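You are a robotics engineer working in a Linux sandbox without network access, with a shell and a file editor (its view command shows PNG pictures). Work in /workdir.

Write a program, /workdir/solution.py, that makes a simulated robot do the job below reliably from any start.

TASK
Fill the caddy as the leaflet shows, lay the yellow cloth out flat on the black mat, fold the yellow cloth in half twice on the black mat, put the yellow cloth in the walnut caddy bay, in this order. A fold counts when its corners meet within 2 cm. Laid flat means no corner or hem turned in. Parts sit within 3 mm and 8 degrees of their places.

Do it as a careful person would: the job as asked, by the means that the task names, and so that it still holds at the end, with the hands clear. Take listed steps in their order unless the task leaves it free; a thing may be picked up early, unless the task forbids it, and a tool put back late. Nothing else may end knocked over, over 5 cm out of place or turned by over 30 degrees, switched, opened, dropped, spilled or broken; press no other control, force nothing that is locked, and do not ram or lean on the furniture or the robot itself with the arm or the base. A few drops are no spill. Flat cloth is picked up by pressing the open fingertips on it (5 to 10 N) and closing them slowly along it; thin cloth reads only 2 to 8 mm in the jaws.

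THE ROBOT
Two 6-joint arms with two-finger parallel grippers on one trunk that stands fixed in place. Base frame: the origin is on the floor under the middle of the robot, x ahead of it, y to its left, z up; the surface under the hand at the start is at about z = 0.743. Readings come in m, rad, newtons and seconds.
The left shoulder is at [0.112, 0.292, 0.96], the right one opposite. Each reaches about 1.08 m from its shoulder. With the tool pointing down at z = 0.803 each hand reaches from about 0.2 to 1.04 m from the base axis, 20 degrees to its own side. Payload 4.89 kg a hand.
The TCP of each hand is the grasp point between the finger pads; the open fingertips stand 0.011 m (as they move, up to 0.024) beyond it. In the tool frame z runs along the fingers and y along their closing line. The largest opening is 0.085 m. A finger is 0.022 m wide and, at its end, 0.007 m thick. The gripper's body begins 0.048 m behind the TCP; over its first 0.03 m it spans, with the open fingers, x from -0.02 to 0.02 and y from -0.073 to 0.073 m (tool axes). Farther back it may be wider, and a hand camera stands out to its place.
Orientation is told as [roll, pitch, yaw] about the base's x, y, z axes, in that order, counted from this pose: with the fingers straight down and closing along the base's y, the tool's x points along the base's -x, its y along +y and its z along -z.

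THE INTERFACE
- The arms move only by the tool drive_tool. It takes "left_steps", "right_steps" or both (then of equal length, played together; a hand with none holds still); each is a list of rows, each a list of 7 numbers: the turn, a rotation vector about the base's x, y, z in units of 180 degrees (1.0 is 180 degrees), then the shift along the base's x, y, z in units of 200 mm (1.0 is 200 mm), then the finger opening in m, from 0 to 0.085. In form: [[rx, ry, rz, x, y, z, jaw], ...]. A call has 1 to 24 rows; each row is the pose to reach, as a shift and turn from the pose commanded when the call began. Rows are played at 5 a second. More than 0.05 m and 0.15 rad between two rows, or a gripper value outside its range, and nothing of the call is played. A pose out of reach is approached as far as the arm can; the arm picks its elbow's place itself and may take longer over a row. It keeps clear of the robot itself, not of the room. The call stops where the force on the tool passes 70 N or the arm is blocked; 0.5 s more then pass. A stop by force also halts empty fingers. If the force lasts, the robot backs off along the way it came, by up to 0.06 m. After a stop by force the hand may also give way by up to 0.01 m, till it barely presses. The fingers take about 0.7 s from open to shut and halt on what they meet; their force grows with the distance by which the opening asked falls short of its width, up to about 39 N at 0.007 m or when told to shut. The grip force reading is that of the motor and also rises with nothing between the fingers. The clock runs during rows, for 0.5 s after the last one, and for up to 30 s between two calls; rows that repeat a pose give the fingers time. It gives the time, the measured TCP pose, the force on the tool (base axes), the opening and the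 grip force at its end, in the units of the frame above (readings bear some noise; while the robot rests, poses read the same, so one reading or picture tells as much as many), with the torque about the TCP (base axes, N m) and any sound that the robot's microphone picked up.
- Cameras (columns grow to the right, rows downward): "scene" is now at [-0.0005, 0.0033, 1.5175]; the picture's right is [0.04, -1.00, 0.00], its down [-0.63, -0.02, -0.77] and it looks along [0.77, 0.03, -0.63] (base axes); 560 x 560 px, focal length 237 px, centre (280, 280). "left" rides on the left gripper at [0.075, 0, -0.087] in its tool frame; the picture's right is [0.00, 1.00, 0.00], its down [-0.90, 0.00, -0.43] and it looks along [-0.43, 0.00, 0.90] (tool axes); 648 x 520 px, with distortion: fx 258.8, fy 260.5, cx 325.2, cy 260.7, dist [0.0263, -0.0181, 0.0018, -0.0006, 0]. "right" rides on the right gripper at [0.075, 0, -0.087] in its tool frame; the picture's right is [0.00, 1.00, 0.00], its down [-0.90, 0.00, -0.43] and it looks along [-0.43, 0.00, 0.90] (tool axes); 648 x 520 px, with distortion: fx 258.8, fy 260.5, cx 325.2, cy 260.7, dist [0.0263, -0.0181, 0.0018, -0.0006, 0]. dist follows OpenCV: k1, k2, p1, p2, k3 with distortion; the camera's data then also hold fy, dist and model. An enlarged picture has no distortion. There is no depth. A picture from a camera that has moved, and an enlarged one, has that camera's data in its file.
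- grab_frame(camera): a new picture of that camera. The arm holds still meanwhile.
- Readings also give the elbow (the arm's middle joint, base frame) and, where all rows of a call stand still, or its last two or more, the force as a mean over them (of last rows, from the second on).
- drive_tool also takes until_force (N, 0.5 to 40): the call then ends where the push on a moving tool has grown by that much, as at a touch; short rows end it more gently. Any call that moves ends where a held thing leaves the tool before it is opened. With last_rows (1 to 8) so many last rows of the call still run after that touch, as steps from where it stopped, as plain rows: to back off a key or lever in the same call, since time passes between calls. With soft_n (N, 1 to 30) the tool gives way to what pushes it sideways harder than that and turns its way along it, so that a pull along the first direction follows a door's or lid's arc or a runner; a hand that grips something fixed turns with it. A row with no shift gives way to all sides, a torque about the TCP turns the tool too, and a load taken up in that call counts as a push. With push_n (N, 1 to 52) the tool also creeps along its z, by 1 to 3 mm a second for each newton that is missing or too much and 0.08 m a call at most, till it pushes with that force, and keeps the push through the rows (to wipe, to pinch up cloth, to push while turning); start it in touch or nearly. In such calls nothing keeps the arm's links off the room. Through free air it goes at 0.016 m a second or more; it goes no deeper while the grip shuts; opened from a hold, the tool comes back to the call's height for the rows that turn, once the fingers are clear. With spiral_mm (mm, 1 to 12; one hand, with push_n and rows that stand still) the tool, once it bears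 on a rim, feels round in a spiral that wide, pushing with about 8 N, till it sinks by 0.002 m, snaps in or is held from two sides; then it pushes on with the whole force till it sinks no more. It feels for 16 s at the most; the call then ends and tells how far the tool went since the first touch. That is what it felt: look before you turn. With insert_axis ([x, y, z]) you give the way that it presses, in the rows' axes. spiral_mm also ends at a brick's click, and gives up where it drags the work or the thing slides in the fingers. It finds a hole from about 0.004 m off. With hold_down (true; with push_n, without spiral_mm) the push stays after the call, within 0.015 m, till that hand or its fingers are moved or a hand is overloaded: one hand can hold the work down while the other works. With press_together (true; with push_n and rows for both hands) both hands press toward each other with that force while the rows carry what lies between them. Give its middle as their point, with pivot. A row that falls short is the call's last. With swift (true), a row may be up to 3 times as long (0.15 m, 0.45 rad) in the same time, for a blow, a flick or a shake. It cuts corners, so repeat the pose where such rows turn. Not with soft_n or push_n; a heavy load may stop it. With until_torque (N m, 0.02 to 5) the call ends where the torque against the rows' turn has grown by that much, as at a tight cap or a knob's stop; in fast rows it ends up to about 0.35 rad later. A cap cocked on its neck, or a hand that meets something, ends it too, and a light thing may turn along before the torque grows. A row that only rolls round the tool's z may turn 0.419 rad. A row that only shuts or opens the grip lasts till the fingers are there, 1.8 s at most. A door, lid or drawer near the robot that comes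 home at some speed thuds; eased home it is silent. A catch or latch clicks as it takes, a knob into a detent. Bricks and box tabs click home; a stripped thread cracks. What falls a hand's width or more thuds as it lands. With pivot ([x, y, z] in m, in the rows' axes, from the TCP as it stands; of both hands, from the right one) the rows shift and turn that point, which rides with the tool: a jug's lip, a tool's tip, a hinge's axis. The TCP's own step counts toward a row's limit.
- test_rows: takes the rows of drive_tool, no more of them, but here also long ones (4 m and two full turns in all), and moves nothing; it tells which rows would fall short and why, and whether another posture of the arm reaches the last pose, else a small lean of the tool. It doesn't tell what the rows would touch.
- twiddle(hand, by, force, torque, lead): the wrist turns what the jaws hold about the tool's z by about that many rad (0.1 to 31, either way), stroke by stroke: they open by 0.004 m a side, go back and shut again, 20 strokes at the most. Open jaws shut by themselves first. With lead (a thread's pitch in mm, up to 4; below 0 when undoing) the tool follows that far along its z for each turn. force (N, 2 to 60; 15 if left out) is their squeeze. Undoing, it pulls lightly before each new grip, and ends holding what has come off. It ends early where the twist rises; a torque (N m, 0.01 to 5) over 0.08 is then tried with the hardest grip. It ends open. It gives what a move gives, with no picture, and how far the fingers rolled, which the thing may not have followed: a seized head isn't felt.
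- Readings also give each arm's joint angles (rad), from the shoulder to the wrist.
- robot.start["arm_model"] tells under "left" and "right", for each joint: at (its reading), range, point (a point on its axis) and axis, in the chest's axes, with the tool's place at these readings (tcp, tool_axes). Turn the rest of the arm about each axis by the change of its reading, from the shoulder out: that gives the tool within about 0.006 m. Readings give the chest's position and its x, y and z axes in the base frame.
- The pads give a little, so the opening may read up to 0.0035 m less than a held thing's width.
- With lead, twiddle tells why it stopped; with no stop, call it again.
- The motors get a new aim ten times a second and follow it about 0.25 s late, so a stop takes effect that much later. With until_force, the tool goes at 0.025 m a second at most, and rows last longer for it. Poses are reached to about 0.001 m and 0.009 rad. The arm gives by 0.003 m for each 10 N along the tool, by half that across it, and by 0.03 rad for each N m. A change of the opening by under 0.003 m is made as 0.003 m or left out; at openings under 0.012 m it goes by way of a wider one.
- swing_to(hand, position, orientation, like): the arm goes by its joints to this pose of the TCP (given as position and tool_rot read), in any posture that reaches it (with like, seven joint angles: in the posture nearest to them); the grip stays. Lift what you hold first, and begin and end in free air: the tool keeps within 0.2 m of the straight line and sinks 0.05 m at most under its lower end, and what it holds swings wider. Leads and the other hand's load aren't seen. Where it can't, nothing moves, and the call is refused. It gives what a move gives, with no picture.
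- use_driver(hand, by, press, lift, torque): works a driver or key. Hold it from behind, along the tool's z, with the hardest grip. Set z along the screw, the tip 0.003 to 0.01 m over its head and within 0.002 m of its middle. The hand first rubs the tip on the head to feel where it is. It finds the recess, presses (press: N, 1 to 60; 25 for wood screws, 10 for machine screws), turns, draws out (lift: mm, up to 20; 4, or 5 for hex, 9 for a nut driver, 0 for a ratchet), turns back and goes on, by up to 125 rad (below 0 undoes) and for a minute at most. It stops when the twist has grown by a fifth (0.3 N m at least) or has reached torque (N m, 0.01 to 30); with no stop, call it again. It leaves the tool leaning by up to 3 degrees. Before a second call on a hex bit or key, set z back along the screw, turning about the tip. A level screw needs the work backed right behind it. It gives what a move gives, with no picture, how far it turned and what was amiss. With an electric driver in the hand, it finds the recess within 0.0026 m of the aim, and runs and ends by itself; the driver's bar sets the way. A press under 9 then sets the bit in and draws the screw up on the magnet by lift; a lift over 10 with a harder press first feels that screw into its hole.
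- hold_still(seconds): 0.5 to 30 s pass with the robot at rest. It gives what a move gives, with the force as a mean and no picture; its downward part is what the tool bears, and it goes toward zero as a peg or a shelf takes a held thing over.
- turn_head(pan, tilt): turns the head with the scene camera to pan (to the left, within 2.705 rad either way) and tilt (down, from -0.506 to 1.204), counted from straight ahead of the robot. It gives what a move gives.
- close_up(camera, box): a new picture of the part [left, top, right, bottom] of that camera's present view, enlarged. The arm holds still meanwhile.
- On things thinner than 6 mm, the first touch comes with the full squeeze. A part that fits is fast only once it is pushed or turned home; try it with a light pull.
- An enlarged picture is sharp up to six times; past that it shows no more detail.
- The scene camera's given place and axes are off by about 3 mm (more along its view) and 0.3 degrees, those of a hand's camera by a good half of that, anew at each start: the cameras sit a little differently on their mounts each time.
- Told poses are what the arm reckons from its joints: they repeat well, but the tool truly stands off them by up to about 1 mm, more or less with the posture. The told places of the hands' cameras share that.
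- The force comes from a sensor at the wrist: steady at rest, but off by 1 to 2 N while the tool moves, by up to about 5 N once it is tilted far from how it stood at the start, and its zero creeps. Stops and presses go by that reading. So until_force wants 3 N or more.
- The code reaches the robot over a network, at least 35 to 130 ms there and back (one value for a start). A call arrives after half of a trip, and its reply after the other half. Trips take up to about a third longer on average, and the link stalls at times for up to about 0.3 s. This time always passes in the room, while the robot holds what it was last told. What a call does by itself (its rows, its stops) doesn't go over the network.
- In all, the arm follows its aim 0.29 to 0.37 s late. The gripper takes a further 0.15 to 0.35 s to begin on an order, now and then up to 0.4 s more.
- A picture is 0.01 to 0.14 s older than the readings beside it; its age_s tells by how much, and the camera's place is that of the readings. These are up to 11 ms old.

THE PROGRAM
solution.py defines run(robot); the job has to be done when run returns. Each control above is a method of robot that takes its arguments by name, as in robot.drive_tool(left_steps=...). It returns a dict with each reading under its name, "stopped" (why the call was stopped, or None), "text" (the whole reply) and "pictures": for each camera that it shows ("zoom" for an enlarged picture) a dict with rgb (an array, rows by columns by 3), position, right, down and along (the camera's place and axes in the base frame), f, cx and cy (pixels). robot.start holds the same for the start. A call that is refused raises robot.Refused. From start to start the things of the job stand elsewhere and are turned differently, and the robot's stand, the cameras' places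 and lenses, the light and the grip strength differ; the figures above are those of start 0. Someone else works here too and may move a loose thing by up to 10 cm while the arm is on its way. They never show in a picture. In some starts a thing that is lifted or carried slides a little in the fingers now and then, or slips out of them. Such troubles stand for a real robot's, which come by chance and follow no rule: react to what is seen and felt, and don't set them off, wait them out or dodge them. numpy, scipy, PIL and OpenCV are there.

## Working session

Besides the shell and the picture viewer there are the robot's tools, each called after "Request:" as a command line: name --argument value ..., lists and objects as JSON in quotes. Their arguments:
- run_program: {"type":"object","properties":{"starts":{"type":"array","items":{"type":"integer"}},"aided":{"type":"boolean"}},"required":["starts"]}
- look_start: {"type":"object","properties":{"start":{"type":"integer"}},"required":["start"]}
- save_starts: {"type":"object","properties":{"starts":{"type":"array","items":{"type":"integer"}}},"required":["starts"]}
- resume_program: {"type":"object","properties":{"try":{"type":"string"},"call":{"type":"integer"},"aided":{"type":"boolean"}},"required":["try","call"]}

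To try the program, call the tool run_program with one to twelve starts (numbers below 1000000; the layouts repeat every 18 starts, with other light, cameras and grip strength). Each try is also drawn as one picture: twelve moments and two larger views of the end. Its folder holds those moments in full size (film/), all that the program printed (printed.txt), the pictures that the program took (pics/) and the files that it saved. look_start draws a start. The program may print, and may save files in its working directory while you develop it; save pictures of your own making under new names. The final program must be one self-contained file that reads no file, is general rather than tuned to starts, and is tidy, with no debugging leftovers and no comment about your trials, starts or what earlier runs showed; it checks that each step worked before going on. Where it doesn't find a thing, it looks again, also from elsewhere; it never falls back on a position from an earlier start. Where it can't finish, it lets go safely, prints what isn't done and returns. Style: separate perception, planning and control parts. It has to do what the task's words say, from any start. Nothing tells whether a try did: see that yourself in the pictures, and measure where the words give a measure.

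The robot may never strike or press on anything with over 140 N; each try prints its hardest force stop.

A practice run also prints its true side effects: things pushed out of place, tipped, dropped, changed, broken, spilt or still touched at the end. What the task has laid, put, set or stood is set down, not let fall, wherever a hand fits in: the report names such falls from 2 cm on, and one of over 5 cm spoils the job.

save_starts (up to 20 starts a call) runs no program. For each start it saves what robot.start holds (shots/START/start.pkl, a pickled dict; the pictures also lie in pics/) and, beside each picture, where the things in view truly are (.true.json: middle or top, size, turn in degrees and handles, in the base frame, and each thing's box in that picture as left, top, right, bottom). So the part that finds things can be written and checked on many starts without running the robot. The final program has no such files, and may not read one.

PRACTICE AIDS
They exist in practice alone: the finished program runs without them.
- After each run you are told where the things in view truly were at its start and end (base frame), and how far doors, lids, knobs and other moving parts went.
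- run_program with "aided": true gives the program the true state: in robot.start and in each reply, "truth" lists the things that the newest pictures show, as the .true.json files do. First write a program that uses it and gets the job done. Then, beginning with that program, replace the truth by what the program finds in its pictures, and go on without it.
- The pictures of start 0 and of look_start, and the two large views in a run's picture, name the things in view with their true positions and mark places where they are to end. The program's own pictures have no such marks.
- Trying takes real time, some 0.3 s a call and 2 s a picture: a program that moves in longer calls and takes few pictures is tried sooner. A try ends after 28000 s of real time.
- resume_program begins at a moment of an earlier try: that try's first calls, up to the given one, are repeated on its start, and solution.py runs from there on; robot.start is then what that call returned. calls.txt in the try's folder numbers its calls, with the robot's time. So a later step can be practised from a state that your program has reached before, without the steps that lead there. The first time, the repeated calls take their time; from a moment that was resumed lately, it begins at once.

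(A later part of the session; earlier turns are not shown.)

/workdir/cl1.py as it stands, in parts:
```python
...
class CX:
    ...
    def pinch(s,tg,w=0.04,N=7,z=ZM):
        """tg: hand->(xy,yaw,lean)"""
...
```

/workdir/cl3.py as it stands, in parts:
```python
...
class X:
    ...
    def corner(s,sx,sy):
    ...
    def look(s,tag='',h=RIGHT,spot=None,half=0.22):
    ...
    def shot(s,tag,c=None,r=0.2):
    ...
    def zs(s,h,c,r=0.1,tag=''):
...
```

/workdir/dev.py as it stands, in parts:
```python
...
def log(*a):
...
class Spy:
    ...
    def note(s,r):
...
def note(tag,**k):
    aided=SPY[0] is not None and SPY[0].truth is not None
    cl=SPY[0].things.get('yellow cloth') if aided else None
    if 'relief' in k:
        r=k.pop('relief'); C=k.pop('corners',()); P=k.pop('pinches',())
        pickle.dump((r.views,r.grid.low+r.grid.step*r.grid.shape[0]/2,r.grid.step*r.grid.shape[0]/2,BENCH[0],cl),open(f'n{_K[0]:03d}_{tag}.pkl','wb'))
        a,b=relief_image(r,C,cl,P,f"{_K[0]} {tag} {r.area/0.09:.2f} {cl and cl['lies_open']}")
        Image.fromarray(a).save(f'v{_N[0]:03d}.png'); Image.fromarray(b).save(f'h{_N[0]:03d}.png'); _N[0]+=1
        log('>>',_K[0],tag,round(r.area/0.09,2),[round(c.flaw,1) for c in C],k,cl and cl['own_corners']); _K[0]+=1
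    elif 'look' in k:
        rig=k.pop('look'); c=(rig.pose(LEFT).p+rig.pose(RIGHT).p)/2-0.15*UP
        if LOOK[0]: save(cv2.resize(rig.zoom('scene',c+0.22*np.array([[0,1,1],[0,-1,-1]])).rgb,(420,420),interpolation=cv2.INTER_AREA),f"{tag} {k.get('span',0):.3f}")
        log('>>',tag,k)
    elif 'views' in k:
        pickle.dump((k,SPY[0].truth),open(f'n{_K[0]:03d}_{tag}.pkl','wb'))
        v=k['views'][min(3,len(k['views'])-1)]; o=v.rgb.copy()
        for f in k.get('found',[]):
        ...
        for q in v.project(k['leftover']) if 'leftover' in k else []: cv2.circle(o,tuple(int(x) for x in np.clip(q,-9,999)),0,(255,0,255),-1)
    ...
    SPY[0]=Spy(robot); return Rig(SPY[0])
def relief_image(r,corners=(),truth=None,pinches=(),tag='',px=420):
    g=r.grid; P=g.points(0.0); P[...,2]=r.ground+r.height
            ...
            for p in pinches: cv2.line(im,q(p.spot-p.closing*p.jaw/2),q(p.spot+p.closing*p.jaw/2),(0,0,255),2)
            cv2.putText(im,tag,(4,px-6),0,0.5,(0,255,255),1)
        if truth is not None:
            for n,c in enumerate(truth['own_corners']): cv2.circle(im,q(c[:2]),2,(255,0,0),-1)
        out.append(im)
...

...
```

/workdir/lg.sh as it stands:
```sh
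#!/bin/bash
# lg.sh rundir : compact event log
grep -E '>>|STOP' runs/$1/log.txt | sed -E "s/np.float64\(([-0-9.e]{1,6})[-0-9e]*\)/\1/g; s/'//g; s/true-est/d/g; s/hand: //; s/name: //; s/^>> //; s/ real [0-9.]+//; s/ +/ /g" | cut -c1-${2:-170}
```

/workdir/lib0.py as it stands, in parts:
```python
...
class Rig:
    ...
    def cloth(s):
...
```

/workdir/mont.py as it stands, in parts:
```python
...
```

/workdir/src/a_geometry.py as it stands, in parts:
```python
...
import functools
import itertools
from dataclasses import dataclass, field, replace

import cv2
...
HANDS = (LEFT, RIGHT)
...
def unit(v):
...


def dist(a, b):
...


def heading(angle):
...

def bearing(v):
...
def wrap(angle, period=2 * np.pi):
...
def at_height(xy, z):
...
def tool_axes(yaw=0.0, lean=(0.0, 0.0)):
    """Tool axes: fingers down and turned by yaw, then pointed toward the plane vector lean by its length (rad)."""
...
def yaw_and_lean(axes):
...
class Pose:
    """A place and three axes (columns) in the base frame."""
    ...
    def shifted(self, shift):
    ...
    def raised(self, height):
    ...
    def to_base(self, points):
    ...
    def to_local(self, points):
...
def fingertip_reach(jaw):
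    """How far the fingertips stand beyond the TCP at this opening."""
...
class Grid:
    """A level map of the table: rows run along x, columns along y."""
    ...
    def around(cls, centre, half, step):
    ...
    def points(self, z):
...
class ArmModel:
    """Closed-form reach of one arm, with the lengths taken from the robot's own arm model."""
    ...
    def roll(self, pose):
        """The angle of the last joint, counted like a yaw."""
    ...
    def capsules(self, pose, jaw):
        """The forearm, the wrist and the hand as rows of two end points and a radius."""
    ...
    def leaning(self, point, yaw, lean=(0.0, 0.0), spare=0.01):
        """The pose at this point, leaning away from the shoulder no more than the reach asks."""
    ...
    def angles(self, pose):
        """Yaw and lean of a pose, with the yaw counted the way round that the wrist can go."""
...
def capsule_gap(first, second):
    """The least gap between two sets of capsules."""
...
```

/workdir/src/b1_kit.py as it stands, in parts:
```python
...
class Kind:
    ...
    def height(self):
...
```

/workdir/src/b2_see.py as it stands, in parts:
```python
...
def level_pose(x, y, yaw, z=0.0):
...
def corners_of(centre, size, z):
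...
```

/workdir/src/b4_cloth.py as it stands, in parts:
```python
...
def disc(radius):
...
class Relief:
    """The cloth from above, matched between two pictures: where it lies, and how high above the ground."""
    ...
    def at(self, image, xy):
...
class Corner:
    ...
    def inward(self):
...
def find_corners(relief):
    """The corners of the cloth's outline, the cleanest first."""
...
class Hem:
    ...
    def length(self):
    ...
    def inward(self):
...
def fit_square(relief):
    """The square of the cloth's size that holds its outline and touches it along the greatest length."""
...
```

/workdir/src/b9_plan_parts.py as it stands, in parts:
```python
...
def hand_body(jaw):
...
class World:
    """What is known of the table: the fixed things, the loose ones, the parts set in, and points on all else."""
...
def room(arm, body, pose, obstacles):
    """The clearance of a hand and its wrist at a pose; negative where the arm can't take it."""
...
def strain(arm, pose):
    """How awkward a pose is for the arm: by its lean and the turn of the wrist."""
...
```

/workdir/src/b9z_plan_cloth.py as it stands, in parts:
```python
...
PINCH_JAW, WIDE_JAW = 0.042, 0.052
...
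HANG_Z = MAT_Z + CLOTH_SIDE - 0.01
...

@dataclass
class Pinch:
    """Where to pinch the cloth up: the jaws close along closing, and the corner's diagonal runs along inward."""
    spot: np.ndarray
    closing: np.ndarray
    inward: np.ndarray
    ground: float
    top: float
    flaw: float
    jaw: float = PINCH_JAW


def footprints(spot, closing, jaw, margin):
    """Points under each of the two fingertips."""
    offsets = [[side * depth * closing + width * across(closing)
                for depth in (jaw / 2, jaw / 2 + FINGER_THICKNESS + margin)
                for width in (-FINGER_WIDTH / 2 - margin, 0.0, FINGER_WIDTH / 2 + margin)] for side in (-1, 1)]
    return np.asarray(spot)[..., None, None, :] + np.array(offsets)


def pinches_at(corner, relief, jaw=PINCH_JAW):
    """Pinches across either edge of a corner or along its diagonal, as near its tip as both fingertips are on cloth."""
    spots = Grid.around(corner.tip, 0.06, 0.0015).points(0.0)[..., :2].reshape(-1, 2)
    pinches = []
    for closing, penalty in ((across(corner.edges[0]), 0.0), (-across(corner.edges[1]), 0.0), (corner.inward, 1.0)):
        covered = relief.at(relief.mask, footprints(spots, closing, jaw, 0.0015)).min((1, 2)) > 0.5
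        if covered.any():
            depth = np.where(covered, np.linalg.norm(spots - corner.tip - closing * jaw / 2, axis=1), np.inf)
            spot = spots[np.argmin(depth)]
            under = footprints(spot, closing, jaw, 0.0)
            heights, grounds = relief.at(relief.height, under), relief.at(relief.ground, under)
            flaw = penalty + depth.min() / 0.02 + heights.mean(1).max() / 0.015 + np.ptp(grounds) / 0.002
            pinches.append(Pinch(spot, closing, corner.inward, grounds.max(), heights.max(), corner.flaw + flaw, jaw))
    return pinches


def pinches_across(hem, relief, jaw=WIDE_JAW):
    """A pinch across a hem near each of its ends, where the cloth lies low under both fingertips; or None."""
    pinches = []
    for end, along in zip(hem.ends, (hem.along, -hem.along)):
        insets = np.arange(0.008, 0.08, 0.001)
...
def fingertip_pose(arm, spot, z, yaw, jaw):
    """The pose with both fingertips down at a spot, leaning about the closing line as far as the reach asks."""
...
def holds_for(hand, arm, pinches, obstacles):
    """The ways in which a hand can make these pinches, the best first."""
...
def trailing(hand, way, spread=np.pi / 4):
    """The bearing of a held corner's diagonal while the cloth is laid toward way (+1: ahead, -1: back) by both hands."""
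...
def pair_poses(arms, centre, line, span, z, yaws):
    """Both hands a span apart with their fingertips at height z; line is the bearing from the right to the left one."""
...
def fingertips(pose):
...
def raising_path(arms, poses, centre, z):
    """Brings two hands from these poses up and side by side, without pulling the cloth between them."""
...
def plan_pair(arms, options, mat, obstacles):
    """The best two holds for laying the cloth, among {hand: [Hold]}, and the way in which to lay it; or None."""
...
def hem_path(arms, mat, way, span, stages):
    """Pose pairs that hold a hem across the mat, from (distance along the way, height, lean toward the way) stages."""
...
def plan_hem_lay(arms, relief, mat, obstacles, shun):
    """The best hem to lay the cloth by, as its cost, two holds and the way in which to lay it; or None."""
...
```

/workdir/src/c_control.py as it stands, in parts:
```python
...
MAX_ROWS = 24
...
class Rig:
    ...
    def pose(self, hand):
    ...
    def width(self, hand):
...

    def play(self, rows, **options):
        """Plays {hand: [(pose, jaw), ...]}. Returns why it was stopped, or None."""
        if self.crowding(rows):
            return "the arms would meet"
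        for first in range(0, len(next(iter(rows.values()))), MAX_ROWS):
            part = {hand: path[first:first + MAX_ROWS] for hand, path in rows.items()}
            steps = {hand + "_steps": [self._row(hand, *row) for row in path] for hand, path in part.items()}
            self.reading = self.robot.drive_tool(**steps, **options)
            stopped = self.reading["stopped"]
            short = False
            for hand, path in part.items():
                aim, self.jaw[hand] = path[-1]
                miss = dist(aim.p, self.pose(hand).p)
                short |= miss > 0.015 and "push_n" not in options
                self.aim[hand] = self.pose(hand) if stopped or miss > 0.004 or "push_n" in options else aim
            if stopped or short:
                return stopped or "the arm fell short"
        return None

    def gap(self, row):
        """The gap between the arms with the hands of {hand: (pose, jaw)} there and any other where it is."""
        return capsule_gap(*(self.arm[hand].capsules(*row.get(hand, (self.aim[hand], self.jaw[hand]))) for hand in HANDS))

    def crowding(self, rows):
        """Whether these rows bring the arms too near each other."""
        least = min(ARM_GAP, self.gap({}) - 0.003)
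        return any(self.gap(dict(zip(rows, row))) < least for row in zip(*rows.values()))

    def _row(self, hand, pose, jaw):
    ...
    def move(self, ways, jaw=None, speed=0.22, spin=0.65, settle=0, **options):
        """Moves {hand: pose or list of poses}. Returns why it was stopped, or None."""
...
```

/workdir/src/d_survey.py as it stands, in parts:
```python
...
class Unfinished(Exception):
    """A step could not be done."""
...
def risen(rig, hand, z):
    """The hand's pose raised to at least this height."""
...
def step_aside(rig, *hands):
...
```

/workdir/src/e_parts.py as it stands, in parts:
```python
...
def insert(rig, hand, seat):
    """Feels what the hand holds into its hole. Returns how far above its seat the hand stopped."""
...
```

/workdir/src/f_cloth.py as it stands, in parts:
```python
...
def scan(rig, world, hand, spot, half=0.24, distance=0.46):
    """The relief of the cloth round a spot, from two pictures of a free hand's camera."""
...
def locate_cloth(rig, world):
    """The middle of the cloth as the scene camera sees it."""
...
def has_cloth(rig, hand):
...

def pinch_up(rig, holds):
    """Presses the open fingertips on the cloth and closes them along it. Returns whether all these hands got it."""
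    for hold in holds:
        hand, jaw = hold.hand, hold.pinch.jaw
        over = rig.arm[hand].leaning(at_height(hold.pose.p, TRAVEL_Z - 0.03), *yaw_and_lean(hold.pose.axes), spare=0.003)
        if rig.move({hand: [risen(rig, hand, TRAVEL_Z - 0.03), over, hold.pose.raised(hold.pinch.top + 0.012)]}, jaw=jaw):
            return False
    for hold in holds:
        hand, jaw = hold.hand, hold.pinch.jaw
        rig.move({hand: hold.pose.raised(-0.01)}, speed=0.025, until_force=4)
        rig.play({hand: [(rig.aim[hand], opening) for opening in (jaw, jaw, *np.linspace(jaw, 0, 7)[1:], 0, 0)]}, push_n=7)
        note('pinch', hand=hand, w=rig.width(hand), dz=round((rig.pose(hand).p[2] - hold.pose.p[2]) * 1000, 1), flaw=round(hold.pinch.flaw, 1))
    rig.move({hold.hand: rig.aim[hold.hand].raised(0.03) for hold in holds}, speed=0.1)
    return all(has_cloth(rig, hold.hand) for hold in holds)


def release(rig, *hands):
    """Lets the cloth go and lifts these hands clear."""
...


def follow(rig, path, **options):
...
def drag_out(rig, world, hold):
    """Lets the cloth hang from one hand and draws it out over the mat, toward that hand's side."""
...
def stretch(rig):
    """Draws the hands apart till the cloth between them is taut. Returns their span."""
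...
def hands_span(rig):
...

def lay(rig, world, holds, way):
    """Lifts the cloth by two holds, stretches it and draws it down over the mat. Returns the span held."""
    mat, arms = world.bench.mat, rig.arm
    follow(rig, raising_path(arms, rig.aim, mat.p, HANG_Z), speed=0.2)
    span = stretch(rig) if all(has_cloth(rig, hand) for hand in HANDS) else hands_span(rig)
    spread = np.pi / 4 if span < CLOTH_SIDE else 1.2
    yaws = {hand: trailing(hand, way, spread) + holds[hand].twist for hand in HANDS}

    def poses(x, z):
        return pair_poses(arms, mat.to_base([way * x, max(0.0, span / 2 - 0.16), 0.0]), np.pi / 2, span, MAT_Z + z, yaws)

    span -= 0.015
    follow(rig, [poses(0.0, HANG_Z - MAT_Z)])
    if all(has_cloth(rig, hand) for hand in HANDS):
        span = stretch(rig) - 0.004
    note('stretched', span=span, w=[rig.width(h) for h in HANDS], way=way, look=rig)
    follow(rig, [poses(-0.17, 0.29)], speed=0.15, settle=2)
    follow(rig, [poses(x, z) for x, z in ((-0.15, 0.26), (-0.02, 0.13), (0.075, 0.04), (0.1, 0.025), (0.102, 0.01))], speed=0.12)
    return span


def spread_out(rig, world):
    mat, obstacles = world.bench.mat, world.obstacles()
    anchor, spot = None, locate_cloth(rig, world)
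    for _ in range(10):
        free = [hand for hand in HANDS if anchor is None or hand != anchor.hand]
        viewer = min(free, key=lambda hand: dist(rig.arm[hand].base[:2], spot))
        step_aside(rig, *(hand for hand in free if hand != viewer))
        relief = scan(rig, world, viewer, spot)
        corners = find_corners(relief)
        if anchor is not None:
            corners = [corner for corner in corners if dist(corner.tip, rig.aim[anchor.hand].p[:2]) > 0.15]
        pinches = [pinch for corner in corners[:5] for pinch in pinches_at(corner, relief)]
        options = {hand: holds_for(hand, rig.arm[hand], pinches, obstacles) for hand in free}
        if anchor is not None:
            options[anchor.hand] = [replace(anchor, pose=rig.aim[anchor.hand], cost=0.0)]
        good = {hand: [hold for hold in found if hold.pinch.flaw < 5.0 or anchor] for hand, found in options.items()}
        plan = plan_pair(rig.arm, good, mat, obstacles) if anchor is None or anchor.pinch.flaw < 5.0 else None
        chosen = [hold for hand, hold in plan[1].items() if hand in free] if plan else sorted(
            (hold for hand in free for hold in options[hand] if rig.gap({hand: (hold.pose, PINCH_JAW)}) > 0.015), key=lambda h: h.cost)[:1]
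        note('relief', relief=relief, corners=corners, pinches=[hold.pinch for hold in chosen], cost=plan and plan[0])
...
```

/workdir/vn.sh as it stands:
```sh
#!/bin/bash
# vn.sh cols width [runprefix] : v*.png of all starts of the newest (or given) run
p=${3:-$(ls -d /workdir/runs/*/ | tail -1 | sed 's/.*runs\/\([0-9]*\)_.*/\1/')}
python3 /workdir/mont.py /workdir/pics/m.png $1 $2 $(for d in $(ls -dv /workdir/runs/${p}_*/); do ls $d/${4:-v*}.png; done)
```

```bash
cd /workdir; python - <<'E'
p='src/f_cloth.py'; s=open(p).read()
a=s.index('def pinch_up'); b=s.index('def release')
s=s[:a]+'''def pinch_up(rig, holds):
    """Presses the open fingertips on the cloth and closes them along it. Returns whether all these hands got it."""
    ways = {}
    for hold in holds:
        hand, rig.jaw[hold.hand] = hold.hand, hold.pinch.jaw
        over = rig.arm[hand].leaning(at_height(hold.pose.p, TRAVEL_Z - 0.03), *yaw_and_lean(hold.pose.axes), spare=0.003)
        ways[hand] = [risen(rig, hand, TRAVEL_Z - 0.03), over, hold.pose.raised(hold.pinch.top + 0.02)]
    if rig.move(ways) or rig.move({hold.hand: hold.pose.raised(0.008) for hold in holds}, speed=0.06):
        return False
    shares = (1, 1, 1, 1, 1, *np.linspace(1, 0, 7)[1:], 0, 0)
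    rig.play({hold.hand: [(rig.aim[hold.hand], hold.pinch.jaw * share) for share in shares] for hold in holds}, push_n=7)
    note('pinch', w=[(h.hand, rig.width(h.hand), round((rig.pose(h.hand).p[2] - h.pose.p[2]) * 1000, 1), round(h.pinch.flaw, 1)) for h in holds])
    rig.move({hold.hand: rig.aim[hold.hand].raised(0.03) for hold in holds}, speed=0.1)
    return all(has_cloth(rig, hold.hand) for hold in holds)


'''+s[b:]
open(p,'w').write(s)
E
cat > solution.py <<'E'
import sys; sys.path.insert(0,'/workdir')
from cl3 import *
def outer_at(arm,xy,z,yaw,tilt,jaw):
    ax=tool_axes(yaw,(tilt,0)); sg=-np.sign(ax[0,1])
    return Pose(at_height(xy,MAT_Z+z)-ax@[0,sg*(jaw/2+0.0035),fingertip_reach(jaw)],ax)
def run(robot):
    x=X(robot); g=x.g; r=x.look('a'); mat=x.mat; arms=g.arm
    cost,holds,way=plan_hem_lay(arms,r,mat,x.obs,lambda h:-10*h.inward[0]); log('>>',cost,way)
    log('>>',pinch_up(g,list(holds.values()))); span=dist(*(h.pinch.spot for h in holds.values()))
    follow(g,hem_path(arms,mat,way,span,[(0.05,0.1,0),(-0.1,0.22,0),(-0.185,0.245,0)]),speed=0.15,settle=3); x.shot('hang')
    x.zs(RIGHT,fingertips(g.aim[RIGHT]),0.04,'hang')
    follow(g,hem_path(arms,mat,way,span,[(-0.16,0.21,0),(-0.04,0.1,0.1),(0.055,0.035,0.3),(0.085,0.022,0.35)]),speed=0.1,settle=1); x.shot('low'); log('>> MARK',SPY[0].n+4)
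    x.zs(RIGHT,fingertips(g.aim[RIGHT]),0.04,'low')
    follow(g,hem_path(arms,mat,way,span,[(0.08,0.013,0.35),(0.074,0.004,0.1),(0.073,0.002,0.0)]),speed=0.04,settle=1); x.zs(RIGHT,fingertips(g.aim[RIGHT]),0.04,'down')
    T={h:fingertips(g.aim[h])[:2]-(0.0035,0) for h in HANDS}; J=0.06
    g.play({h:[(outer_at(arms[h],T[h],0.002,-OUTWARD[h]*np.pi/2,0.2*t,J*t),J*t) for t in (0.25,0.5,0.75,1,1)] for h in HANDS}); x.zs(RIGHT,at_height(T[RIGHT],MAT_Z),0.05,'open')
    a=dict(g.aim); g.play({h:[(a[h],J)]*3+[(a[h].shifted(np.array([-0.085*t,0,0])),J) for t in np.linspace(0,1,13)[1:]] for h in HANDS},push_n=5)
    x.zs(RIGHT,at_height(T[RIGHT]-(0.07,0),MAT_Z),0.06,'dragged')
    g.move({h:risen(g,h,0.87) for h in HANDS}); r=x.look('b'); s=fit_square(r); log('>> gaps',(s.gaps.reshape(4,-1).max(1)*1000).round(1),s.pose.p[:2]-x.m)
E
```

```text
(no output)
```

Request:
resume_program --try "023_start3" --call 216 --aided true

```text
start 3: the program ran to its end; ended at 475 s after 30 calls; force stops 0; side effects: none; picture: runs/049_start3/film.png
truly, at the start (base frame, m): table oil bottle middle [0.788, 0.533, 0.784], turned 150.0 degrees; wood soap bottle middle [0.946, 0.446, 0.78], turned -131.0 degrees; touch up pen middle [0.834, 0.404, 0.792], turned -99.0 degrees; cork block middle [0.743, 0.326, 0.763], turned -26.0 degrees; wax tin middle [0.936, 0.218, 0.758], turned 126.0 degrees; wax applicator middle [0.638, 0.325, 0.765], turned 30.0 degrees; filler stick middle [0.923, 0.308, 0.766], turned 73.0 degrees; filler stick middle [0.839, 0.513, 0.766], turned 115.0 degrees; filler stick middle [0.658, 0.227, 0.766], turned 8.0 degrees; yellow cloth middle [0.555, 0.378, 0.766], its own corners [[0.503, 0.376, 0.741], [0.542, 0.266, 0.741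], [0.495, 0.334, 0.753], [0.604, 0.476, 0.741]], 20% lying open; black mat top [0.662, 0.015, 0.743], turned -90.0 degrees; walnut caddy bay top [0.601, -0.305, 0.746], turned -90.0 degrees; pen holder middle [0.769, 0.415, 0.752], turned -99.0 degrees; walnut caddy middle [0.657, -0.305, 0.757], turned -90.0 degrees; leaflet middle [0.978, -0.08, 0.873], turned -87.0 degrees
truly, at the end (base frame, m): table oil bottle middle [0.788, 0.533, 0.784], turned 150.0 degrees; wood soap bottle middle [0.946, 0.446, 0.78], turned -131.0 degrees; touch up pen middle [0.834, 0.404, 0.792], turned -99.0 degrees; cork block middle [0.743, 0.326, 0.763], turned -26.0 degrees; wax tin middle [0.936, 0.218, 0.758], turned 126.0 degrees; wax applicator middle [0.638, 0.325, 0.765], turned 30.0 degrees; filler stick middle [0.923, 0.308, 0.766], turned 73.0 degrees; filler stick middle [0.839, 0.513, 0.766], turned 115.0 degrees; filler stick middle [0.658, 0.227, 0.766], turned 8.0 degrees; yellow cloth middle [0.673, 0.009, 0.747], its own corners [[0.591, 0.158, 0.744], [0.56, -0.118, 0.744], [0.796, -0.147, 0.744], [0.813, 0.15, 0.744]], 79% lying open; black mat top [0.662, 0.015, 0.743], turned -90.0 degrees; leaflet middle [0.978, -0.08, 0.873], turned -87.0 degrees; pen holder middle [0.769, 0.415, 0.752], turned -99.0 degrees
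```

```bash
cd /workdir; ./lg.sh $(ls runs | tail -1); ./vn.sh 3 400
```

```text
0 a 0.98 [] {} [[0.53, 0.16, 0.748], [0.525, -0.122, 0.744], [0.819, -0.132, 0.744], [0.825, 0.163, 0.744]]
-7.588652267127914 -1
pinch {w: [(left, 0.002, 5.0, 0.9), (right, 0.002, 5.1, 0.9)]}
True
hang 177,143,213 170,-138,215 196,-159,21 179,134,4 [0.002, 0.002]
hang 176,143,213 170,-138,215 202,-161,21 195,134,5
low -87,145,1 -109,-134,1 134,-162,1 152,135,1 [0.002, 0.002]
MARK 17
low -87,145,1 -109,-134,1 135,-162,1 152,135,1
down -76,144,0 -104,-135,1 135,-162,1 152,135,1
open -69,143,0 -103,-134,1 135,-162,1 152,135,1
#19 drive_tool t=465.4 {push_n: 5} | left n=15 [0.6115, 0.1463, 0.7696] [0.19, -0.001, -1.569] w=0.0601 g=0.1 F=[-0.5, 0.6, 1.0] | right n=15 [0.6121, -0.1166, 0.7698] [-
dragged -69,143,0 -101,-133,1 135,-162,1 152,135,1
1 b 0.76 [] {} [[0.591, 0.158, 0.744], [0.56, -0.118, 0.744], [0.796, -0.147, 0.744], [0.813, 0.15, 0.744]]
gaps [60.3 2.8 55. 65.4] [-0.0031 -0.0047]
```

View /workdir/pics/m.png

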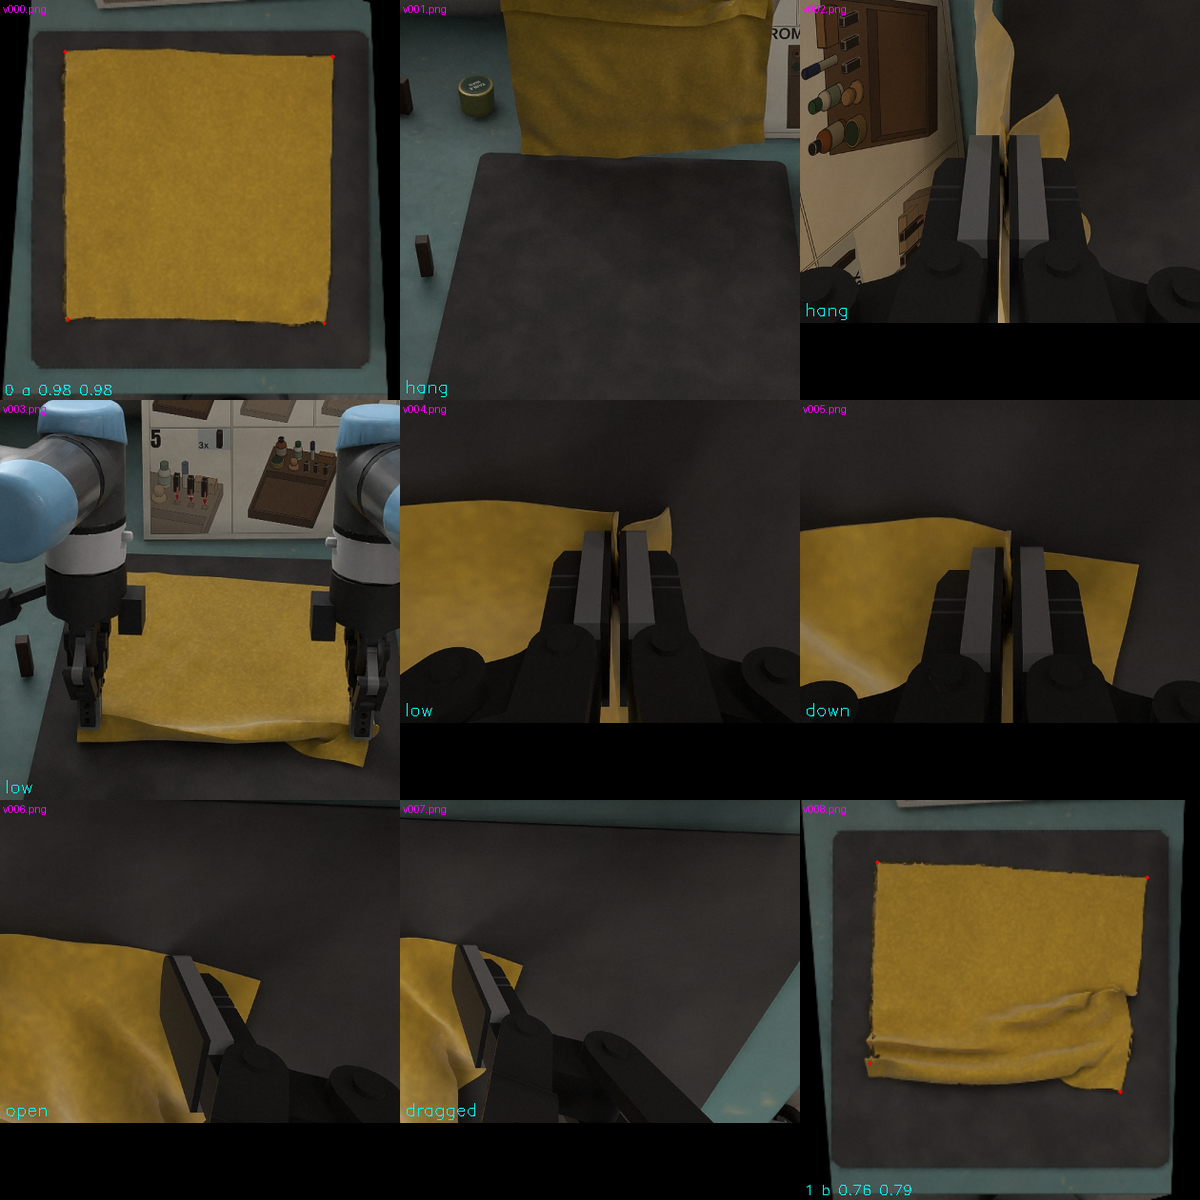

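```bash
cd /workdir; grep -A1 '^#18 ' runs/049_start3/log.txt | cut -c1-600; grep '^#19' runs/049_start3/log.txt | cut -c150-700
```

```text
#18 close_up real 0.9 t=None {'camera': 'right', 'box': [285, 195, 533, 394]}
>> open -69,143,0 -103,-134,1 135,-162,1 152,135,1
=15 [0.6121, -0.1166, 0.7698] [-0.185, -0.003, 1.574] w=0.0603 g=0.0 F=[-0.1, 0.0, 0.4] STOP stopped in row 1 (right hand): the held thing left the tool; the commanded pose is now the EXTRA {'stopped in row 1 (right hand)': 'the held thing left the tool; the commanded pose is now the measured one'}
```

```bash
cd /workdir; python - <<'E'
p='src/c_control.py'; s=open(p).read()
a=s.index('    def play('); b=s.index('    def gap(')
s=s[:a]+'''    def play(self, rows, **options):
        """Plays {hand: [(pose, jaw), ...]}. Returns why it was stopped, or None."""
        if self.crowding(rows):
            return "the arms would meet"
        first, count = 0, len(next(iter(rows.values())))
        while first < count:
            part = {hand: path[first:first + MAX_ROWS] for hand, path in rows.items()}
            empty = [hand for hand in HANDS if self.width(hand) < self.jaw[hand] + 0.0007]
            steps = {hand + "_steps": [self._row(hand, *row) for row in path] for hand, path in part.items()}
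            self.reading = self.robot.drive_tool(**steps, **options)
            stopped = self.reading["stopped"]
            short = False
            for hand, path in part.items():
                aim, self.jaw[hand] = path[-1]
                miss = dist(aim.p, self.pose(hand).p)
                short |= miss > 0.015 and "push_n" not in options
                self.aim[hand] = self.pose(hand) if stopped or miss > 0.004 or "push_n" in options else aim
            let_go = re.search(r"row (\\d+) \\((\\w+) hand\\): the held thing left", stopped or "")
            if let_go and let_go[2] in empty:
                first += max(1, int(let_go[1]) - 1)
            elif stopped or short:
                return stopped or "the arm fell short"
            else:
                first += MAX_ROWS
        return None

'''+s[b:]
open(p,'w').write(s)
p='src/a_geometry.py'; s=open(p).read(); s=s.replace('import itertools\n','import itertools\nimport re\n'); open(p,'w').write(s)
E
grep -h -o "STOP stopped[^;]*left the tool" runs/*/log.txt | sed 's/[0-9]\+/N/' | sort | uniq -c; tail -3 runs/049_start3/calls.txt; grep -n "^23[2-4] " runs/049_start3/calls.txt | cut -c1-120
python - <<'E'
s=open('/workdir/solution.py').read()
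a=s.index("    x=X(robot)"); b=s.index("    follow(g,hem_path(arms,mat,way,span,[(0.08,")
s=s[:a]+"    x=X(robot); g=x.g; mat=x.mat; arms=g.arm; way=-1; span=hands_span(g)\n"+s[b:]
open('/workdir/solution.py','w').write(s)
E
```

```text
      4 STOP stopped in row N (left hand): the held thing left the tool
      8 STOP stopped in row N (right hand): the held thing left the tool
244 473.5 s close_up
245 475.4 s drive_tool
246 475.4 s close_up
232:232 459.3 s drive_tool
233:233 459.4 s close_up
234:234 459.6 s close_up
```

Request:
resume_program --try "049_start3" --call 233 --aided true

```text
start 3: the program ran to its end; ended at 479 s after 16 calls; force stops 0; side effects: none; picture: runs/050_start3/film.png
truly, at the start (base frame, m): table oil bottle middle [0.788, 0.533, 0.784], turned 150.0 degrees; wood soap bottle middle [0.946, 0.446, 0.78], turned -131.0 degrees; touch up pen middle [0.834, 0.404, 0.792], turned -99.0 degrees; cork block middle [0.743, 0.326, 0.763], turned -26.0 degrees; wax tin middle [0.936, 0.218, 0.758], turned 126.0 degrees; wax applicator middle [0.638, 0.325, 0.765], turned 30.0 degrees; filler stick middle [0.923, 0.308, 0.766], turned 73.0 degrees; filler stick middle [0.839, 0.513, 0.766], turned 115.0 degrees; filler stick middle [0.658, 0.227, 0.766], turned 8.0 degrees; yellow cloth middle [0.555, 0.378, 0.766], its own corners [[0.503, 0.376, 0.741], [0.542, 0.266, 0.741], [0.495, 0.334, 0.753], [0.604, 0.476, 0.741]], 20% lying open; black mat top [0.662, 0.015, 0.743], turned -90.0 degrees; walnut caddy bay top [0.601, -0.305, 0.746], turned -90.0 degrees; pen holder middle [0.769, 0.415, 0.752], turned -99.0 degrees; walnut caddy middle [0.657, -0.305, 0.757], turned -90.0 degrees; leaflet middle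 [0.978, -0.08, 0.873], turned -87.0 degrees
truly, at the end (base frame, m): table oil bottle middle [0.788, 0.533, 0.784], turned 150.0 degrees; wood soap bottle middle [0.946, 0.446, 0.78], turned -131.0 degrees; touch up pen middle [0.834, 0.404, 0.792], turned -99.0 degrees; cork block middle [0.743, 0.326, 0.763], turned -26.0 degrees; wax tin middle [0.936, 0.218, 0.758], turned 126.0 degrees; wax applicator middle [0.638, 0.325, 0.765], turned 30.0 degrees; filler stick middle [0.923, 0.308, 0.766], turned 73.0 degrees; filler stick middle [0.839, 0.513, 0.766], turned 115.0 degrees; filler stick middle [0.658, 0.227, 0.766], turned 8.0 degrees; yellow cloth middle [0.653, 0.009, 0.745], its own corners [[0.555, 0.159, 0.744], [0.501, -0.114, 0.744], [0.789, -0.145, 0.744], [0.797, 0.154, 0.744]], 88% lying open; black mat top [0.662, 0.015, 0.743], turned -90.0 degrees; leaflet middle [0.978, -0.08, 0.873], turned -87.0 degrees; pen holder middle [0.769, 0.415, 0.752], turned -99.0 degrees
```

```bash
cd /workdir; ./lg.sh $(ls runs | tail -1); ./vn.sh 4 300
```

```text
down -75,144,0 -103,-135,1 134,-162,1 152,135,1
open -70,143,0 -104,-132,1 134,-162,1 152,135,1
dragged -107,144,1 -159,-132,1 128,-160,1 136,139,1
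0 b 0.87 [] {} [[0.555, 0.159, 0.744], [0.501, -0.114, 0.744], [0.789, -0.145, 0.744], [0.797, 0.154, 0.744]]
gaps [18.4 3.5 32.4 41.8] [-0.0126 -0.0056]
```

View /workdir/pics/m.png

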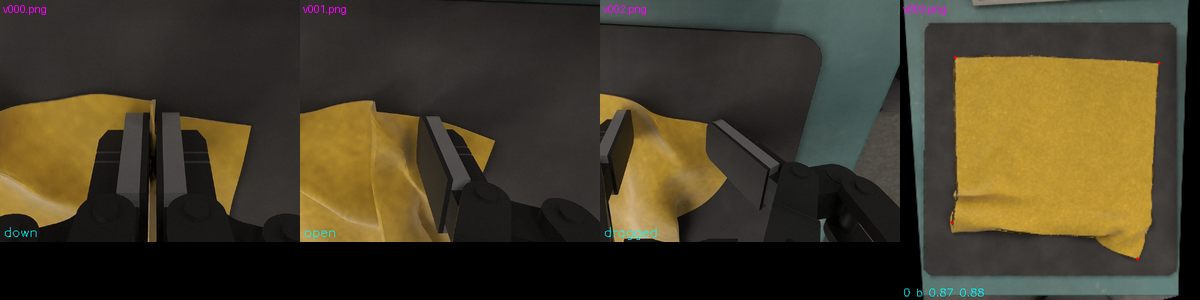

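```bash
cd /workdir
python - <<'E'
p='src/b4_cloth.py'; s=open(p).read()
a=s.index('@dataclass\nclass Square'); 
s=s[:a]+'''@dataclass
class Square:
    """Where the cloth would lie if it were flat, the points of it nearest the four corners, and its gaps by side."""
    pose: Pose
    tips: np.ndarray
    gaps: np.ndarray

    @property
    def corners(self):
        return self.pose.to_base(corners_of((0, 0), (CLOTH_SIDE, CLOTH_SIDE), 0.0))[:, :2]

    def outward(self, side):
        return heading(bearing(self.pose.axes[:, 0]) + (side - 1) * np.pi / 2)


def fit_square(relief):
    """The square of the cloth's size that holds its outline and touches it along the greatest length."""
    outline = relief.outline
    rough = np.radians(cv2.minAreaRect(np.float32(outline))[2])
    fits = []
    for angle in rough + np.radians(np.arange(-12, 12.1, 0.5)):
        score, centre = 0.0, np.zeros(2)
        for axis in (heading(angle), heading(angle + np.pi / 2)):
            places = outline @ axis
            middles = (places.min() + places.max()) / 2 + np.arange(-0.07, 0.07, 0.0005)
            beyond = np.abs(places - middles[:, None]) - CLOTH_SIDE / 2
            scores = np.sum(np.exp(-(beyond / 0.003) ** 2) - 3 * (beyond > 0.005), axis=1)
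            score, centre = score + scores.max(), centre + axis * middles[scores.argmax()]
        fits.append((score, level_pose(*centre, wrap(angle, np.pi / 2))))
    pose = max(fits, key=lambda fit: fit[0])[1]
    corners = pose.to_base(corners_of((0, 0), (CLOTH_SIDE, CLOTH_SIDE), 0.0))[:, :2]
    sides = np.linspace(corners, np.roll(corners, -1, 0), 41, axis=1)
    tips = outline[np.argmax(outline @ (corners - pose.p[:2]).T, axis=0)]
    return Square(pose, tips, spatial.cKDTree(outline).query(sides)[0])
'''
open(p,'w').write(s)

p='src/b9z_plan_cloth.py'; s=open(p).read()
s+='''

@dataclass
class Press:
    """Shut fingertips pressed on the cloth at a pose, over cloth this high, and drawn along by a shift."""
    pose: Pose
    top: float
    shift: np.ndarray
    cost: float


def press_near(arm, relief, point, shift, obstacles):
    """The best way for a hand to press on low cloth near a point and draw it by a shift; or None."""
    spots = Grid.around(point, 0.045, 0.002).points(0.0)[..., :2].reshape(-1, 2)
    depths = relief.at(ndimage.distance_transform_edt(relief.mask) * relief.grid.step, spots)
    tops = relief.at(cv2.dilate(relief.height, disc(5)), spots)
    costs = np.where(depths > 0.011, np.linalg.norm(spots - point, axis=1) / 0.015 + tops / 0.012, np.inf)
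    best = np.argmin(costs)
    presses = []
    for yaw in bearing(shift) + np.arange(4) * np.pi / 2:
        ends = [fingertip_pose(arm, spots[best] + share * shift, relief.at(relief.ground, spots[best]), yaw, 0.0) for share in (0, 1)]
        if None not in ends and np.isfinite(costs[best]):
            share = int(strain(arm, ends[1]) > strain(arm, ends[0]))
            pose = ends[share].shifted(-share * at_height(shift, 0))
            if all(room(arm, hand_body(0.0), pose.shifted(at_height(shift, 0) * k), obstacles) > 0.004 for k in (0, 1)):
                facing = abs(np.cos(yaw - bearing(shift))) + 0.3 * np.sin(yaw) * np.sign(arm.base[1])
                presses.append(Press(pose, tops[best], at_height(shift, 0), costs[best] + 3 * strain(arm, pose) + 0.3 * facing))
    return min(presses, key=lambda press: press.cost, default=None)


def plan_presses(arms, relief, choices, obstacles):
    """The best way for both hands to make one of these choices, each a cost and two (point, shift) pairs; or None."""
    plans = []
    for (cost, *jobs), hands in itertools.product(choices, (HANDS, HANDS[::-1])):
        presses = {hand: press_near(arms[hand], relief, *job, obstacles) for hand, job in zip(hands, jobs)}
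        if None not in presses.values() and all(
                capsule_gap(*(arms[hand].capsules(press.pose.shifted(press.shift * share), 0.0) for hand, press in presses.items())) > 0.02
                for share in (0, 1)):
            plans.append((cost + sum(press.cost for press in presses.values()), presses))
    return min(plans, key=lambda plan: plan[0], default=(0, None))[1]


def plan_stroke(arms, relief, square, obstacles):
    """Presses that draw out the side of the cloth that falls shortest, or one place of it against a hold."""
    side = np.argmax(np.sort(square.gaps, axis=1)[:, 14:].mean(1))
    ends, outward = [side, (side + 1) % 4], square.outward(side)
    lacks = square.corners - square.tips
    middle = square.gaps[side, 10:31].max()
    if min(lacks[ends] @ outward) > 0.015:
        jobs = [(square.tips[k], lacks[k] + 0.012 * outward + 0.004 * unit(square.corners[k] - square.pose.p[:2])) for k in ends]
        presses = plan_presses(arms, relief, [(0.0, *jobs)], obstacles)
        if presses:
            return presses
    worst = np.argmax(np.linalg.norm(lacks, axis=1))
    point, lack = square.tips[worst], lacks[worst]
    if middle > np.linalg.norm(lack):
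        goal = np.linspace(*square.corners[ends], 41)[10 + np.argmax(square.gaps[side, 10:31])]
        point, lack = goal - outward * middle, outward * middle
    holds = (square.tips + np.roll(square.tips, 1, 0)) / 2
    choices = [(8 * (1 + unit(hold - point) @ unit(lack)), (point, lack + 0.012 * unit(lack)), (hold, 0.001 * unit(hold - point)))
               for hold in (*square.tips, *holds) if unit(hold - point) @ unit(lack) < -0.5 and dist(hold, point) > 0.18]
    return plan_presses(arms, relief, choices, obstacles)


def plan_centring(arms, relief, square, mat, obstacles):
    """Presses that draw the flat cloth to the middle of the mat by its two leading corners."""
    shift = mat.p[:2] - square.pose.p[:2]
    choices = [(-8 * square.outward(side) @ unit(shift), *((square.tips[k], shift) for k in (side, (side + 1) % 4)))
               for side in range(4) if square.outward(side) @ unit(shift) > 0.3]
    return plan_presses(arms, relief, choices, obstacles)
'''
open(p,'w').write(s)

p='src/f_cloth.py'; s=open(p).read()
a=s.index('def lay(')
s=s[:a]+'''def lay(rig, world, holds, way):
    """Lifts the cloth by two holds, stretches it and draws it down over the mat. Returns the span held."""
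    mat, arms = world.bench.mat, rig.arm
    follow(rig, raising_path(arms, rig.aim, mat.p, HANG_Z), speed=0.2)
    span = stretch(rig) if all(has_cloth(rig, hand) for hand in HANDS) else hands_span(rig)
    spread = np.pi / 4 if span < CLOTH_SIDE else 1.2
    yaws = {hand: trailing(hand, way, spread) + holds[hand].twist for hand in HANDS}

    def poses(x, z):
        return pair_poses(arms, mat.to_base([way * x, max(0.0, span / 2 - 0.16), 0.0]), np.pi / 2, span, MAT_Z + z, yaws)

    span -= 0.015
    follow(rig, [poses(0.0, HANG_Z - MAT_Z)])
    if all(has_cloth(rig, hand) for hand in HANDS):
        span = stretch(rig) - 0.004
    note('stretched', span=round(span, 3), w=[rig.width(h) for h in HANDS], way=way)
    follow(rig, [poses(-0.17, 0.29)], speed=0.15, settle=2)
    follow(rig, [poses(x, z) for x, z in ((-0.15, 0.26), (-0.02, 0.13), (0.085, 0.045), (0.078, 0.025), (0.07, 0.008))], speed=0.12)
    return span


def lay_by_hem(rig, world, holds, way):
    """Lifts the cloth by the two ends of a hem and draws it down over the mat."""
    mat, arms = world.bench.mat, rig.arm
    span = dist(*(hold.pinch.spot for hold in holds.values()))
    follow(rig, raising_path(arms, rig.aim, mat.p, HANG_Z), speed=0.2)
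    follow(rig, hem_path(arms, mat, way, span, [(-0.18, 0.26, 0.0)]), speed=0.15, settle=3)
    follow(rig, hem_path(arms, mat, way, span, [(-0.16, 0.215, 0.0), (-0.04, 0.11, 0.1), (0.06, 0.045, 0.2)]), speed=0.12, settle=1)
    follow(rig, hem_path(arms, mat, way, span, [(0.054, 0.022, 0.2), (0.042, 0.005, 0.1)]), speed=0.06, settle=1)
    release(rig, *HANDS)


def stroke(rig, presses):
    """Presses the shut fingertips on the cloth and draws them along the mat."""
    ways = {hand: [risen(rig, hand, TRAVEL_Z - 0.03),
                   rig.arm[hand].leaning(at_height(press.pose.p, TRAVEL_Z - 0.05), *yaw_and_lean(press.pose.axes), spare=0.003),
                   press.pose.raised(press.top + 0.015)] for hand, press in presses.items()}
    if not (rig.move(ways, jaw=0.0) or rig.move({hand: press.pose.raised(0.005) for hand, press in presses.items()}, speed=0.06)):
        count = int(max(np.linalg.norm(press.shift) for press in presses.values()) / 0.008) + 2
        shares = (0, 0, 0, 0, *np.linspace(0, 1, count), 1)
        rig.play({hand: [(rig.aim[hand].shifted(press.shift * share), 0.0) for share in shares] for hand, press in presses.items()}, push_n=7)
    rig.move({hand: risen(rig, hand, MAT_Z + 0.12) for hand in presses})


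def survey_cloth(rig, world, spot, hands=HANDS):
    """The cloth's relief round a spot, seen by the nearest of these hands."""
    viewer = min(hands, key=lambda hand: dist(rig.arm[hand].base[:2], spot))
    step_aside(rig, *(hand for hand in hands if hand != viewer))
    return scan(rig, world, viewer, spot)


def is_flat(square, relief):
    return square.gaps.max() < 0.0065 and np.percentile(relief.height[relief.mask], 99.5) < 0.009


def is_on_mat(points, mat):
    return np.abs(mat.to_local(np.column_stack([points, np.zeros(len(points))]))[:, :2]).max() < MAT_SIDE / 2


def open_up(rig, world, relief, anchor):
    """One step from a heap toward an open cloth. Returns the hold that is kept, if any, and where the cloth lies."""
    mat, obstacles = world.bench.mat, world.obstacles()
    free = [hand for hand in HANDS if anchor is None or hand != anchor.hand]
    corners = [corner for corner in find_corners(relief) if anchor is None or dist(corner.tip, rig.aim[anchor.hand].p[:2]) > 0.15]
    pinches = [pinch for corner in corners[:5] for pinch in pinches_at(corner, relief)]
    options = {hand: holds_for(hand, rig.arm[hand], pinches, obstacles) for hand in free}
    if anchor is not None:
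        options[anchor.hand] = [replace(anchor, pose=rig.aim[anchor.hand], cost=0.0)]
    good = {hand: [hold for hold in found if hold.pinch.flaw < 5.0 or anchor] for hand, found in options.items()}
    plan = plan_pair(rig.arm, good, mat, obstacles) if anchor is None or anchor.pinch.flaw < 5.0 else None
    chosen = [hold for hand, hold in plan[1].items() if hand in free] if plan else sorted(
        (hold for hand in free for hold in options[hand] if rig.gap({hand: (hold.pose, PINCH_JAW)}) > 0.015), key=lambda h: h.cost)[:1]
    note('pair' if plan else 'kite', relief=relief, corners=corners, pinches=[hold.pinch for hold in chosen], cost=plan and round(plan[0], 1))
    step_aside(rig, *(hand for hand in free if hand not in [hold.hand for hold in chosen]))
    if not chosen or not pinch_up(rig, chosen):
        release(rig, *(free if chosen else HANDS))
        return anchor if chosen else None, relief.middle
    if plan:
        span = lay(rig, world, plan[1], plan[2])
        keep = min(plan[1].values(), key=lambda hold: hold.pinch.flaw) if span > CLOTH_SIDE else None
        release(rig, *(hand for hand in HANDS if keep is None or hand != keep.hand))
        return keep, mat.p[:2]
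    if anchor is not None:
        release(rig, anchor.hand)
    return chosen[0], drag_out(rig, world, chosen[0])


def spread_out(rig, world, rounds=40):
    """Lays the cloth out flat on the mat. Returns the square that it covers."""
    mat, obstacles = world.bench.mat, world.obstacles()
    anchor, spot, lack, held = None, locate_cloth(rig, world), np.inf, np.zeros(2)
    for _ in range(rounds):
        relief = survey_cloth(rig, world, spot, [hand for hand in HANDS if anchor is None or hand != anchor.hand])
        if anchor is None and relief.area > 0.55 * CLOTH_SIDE ** 2:
            square = fit_square(relief)
            gaps = [int(g * 1000) for g in square.gaps.max(1)]
            if is_flat(square, relief) and is_on_mat(square.corners, mat):
                note('flat', relief=relief, gaps=gaps)
                return square
            presses = None
            if is_flat(square, relief):
                presses = plan_centring(rig.arm, relief, square, mat, obstacles)
            elif square.gaps.mean() < 0.85 * lack and np.sort(square.gaps[:, 3:-3].max(1))[0] < 0.012:
                presses = plan_stroke(rig.arm, relief, square, obstacles)
            if presses:
                note('stroke', relief=relief, gaps=gaps, presses=presses)
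                stroke(rig, presses)
                spot, lack = mat.p[:2], square.gaps.mean()
                continue
            plan = plan_hem_lay(rig.arm, relief, mat, obstacles, lambda hem: 2.0 * max(0.0, -hem.inward @ held))
            if plan:
                _, holds, way = plan
                note('hem', relief=relief, gaps=gaps, pinches=[hold.pinch for hold in holds.values()], cost=round(plan[0], 1), way=way)
                if pinch_up(rig, list(holds.values())):
                    lay_by_hem(rig, world, holds, way)
                else:
                    release(rig, *HANDS)
                spot, lack, held = mat.p[:2], np.inf, np.array([way, 0.0])
                continue
        anchor, spot = open_up(rig, world, relief, anchor)
        lack = np.inf
    raise Unfinished("the cloth could not be laid flat")
'''
open(p,'w').write(s)

p='dev.py'; s=open(p).read()
s=s.replace("P=k.pop('pinches',())\n","P=k.pop('pinches',()); PR=k.pop('presses',None) or {}\n")
s=s.replace("a,b=relief_image(r,C,cl,P,f\"{_K[0]} {tag} {r.area/0.09:.2f} {cl and cl['lies_open']}\")","a,b=relief_image(r,C,cl,P,f\"{_K[0]} {tag} {r.area/CLOTH_SIDE**2:.2f}\",presses=PR.values())")
s=s.replace("def relief_image(r,corners=(),truth=None,pinches=(),tag='',px=420):","def relief_image(r,corners=(),truth=None,pinches=(),tag='',px=420,presses=()):")
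s=s.replace("            cv2.putText(im,tag,(4,px-6),0,0.5,(0,255,255),1)","            for p in presses: t=fingertips(p.pose); cv2.circle(im,q(t),7,(255,0,255),2); cv2.line(im,q(t),q(t+p.shift),(255,0,255),2)\n            cv2.putText(im,tag,(4,px-6),0,0.9,(0,255,255),2)")
s=s.replace("log('>>',_K[0],tag,round(r.area/0.09,2),[round(c.flaw,1) for c in C],k,cl and cl['own_corners']); _K[0]+=1","log('>>',_K[0],tag,round(r.area/CLOTH_SIDE**2,2),[round(c.flaw,1) for c in C[:4]],k,'@',SPY[0].n); _K[0]+=1")
s=s.replace("cv2.circle(im,q(c[:2]),2,(255,0,0),-1)","cv2.circle(im,q(c[:2]),4,(255,0,0),-1)")
open(p,'w').write(s)
E
cat > t_sq.py <<'E'
from dev import *
st=pickle.load(open('shots/3/start.pkl','rb')); arms={h:ArmModel(st['arm_model'][h],np.array(st['chest position'])) for h in HANDS}
for f in sys.argv[1:]:
    views,c,half,b,cl=pickle.load(open(f,'rb')); r=Relief(views,b,c,half); t=time.time(); s=fit_square(r); ob=World(b).obstacles()
    for P in (plan_stroke(arms,r,s,ob),plan_centring(arms,r,s,b.mat,ob)):
        print(f[5:],(s.gaps.max(1)*1000).round(),P and {h:((fingertips(p.pose)-b.mat.p)[:2].round(3),p.shift[:2].round(3),np.round(arms[h].angles(p.pose),2)) for h,p in P.items()},round(time.time()-t,1))
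E
python t_sq.py runs/023*/n000*.pkl runs/049*/n001*.pkl runs/050*/n000*.pkl runs/019_start3/n003*.pkl 2>&1 | sed 's/array//g' | cut -c1-260
```

```text
Traceback (most recent call last):
  File "/workdir/t_sq.py", line 5, in <module>
    for P in (plan_stroke(arms,r,s,ob),plan_centring(arms,r,s,b.mat,ob)):
              ~~~~~~~~~~~^^^^^^^^^^^^^
  File "/workdir/src/b9z_plan_cloth.py", line 260, in plan_stroke
    return plan_presses(arms, relief, choices, obstacles)
  File "/workdir/src/b9z_plan_cloth.py", line 233, in plan_presses
    presses = {hand: press_near(arms[hand], relief, *job, obstacles) for hand, job in zip(hands, jobs)}
                     ~~~~~~~~~~^^^^^^^^^^^^^^^^^^^^^^^^^^^^^^^^^^^^^
  File "/workdir/src/b9z_plan_cloth.py", line 219, in press_near
    ends = [fingertip_pose(arm, spots[best] + share * shift, relief.at(relief.ground, spots[best]), yaw, 0.0) for share in (0, 1)]
                                                             ~~~~~~~~~^^^^^^^^^^^^^^^^^^^^^^^^^^^^
  File "/workdir/src/b4_cloth.py", line 77, in at
    return sample(image.astype(np.float32), self.grid.to_pixels(xy))
  File "/workdir/src/a_geometry.py", line 184, in sample
    return values.reshape(-1, *image.shape[2:])[:len(flat)].reshape(*pixels.shape[:-1], *image.shape[2:])
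           ~~~~~~~~~~~~~~~~~~~~~~~~~~~~~~~~~~~~~~~~~~~~~~~~~~~~~~~~^^^^^^^^^^^^^^^^^^^^^^^^^^^^^^^^^^^^^^
TypeError: reshape() takes exactly 1 argument (0 given)
```

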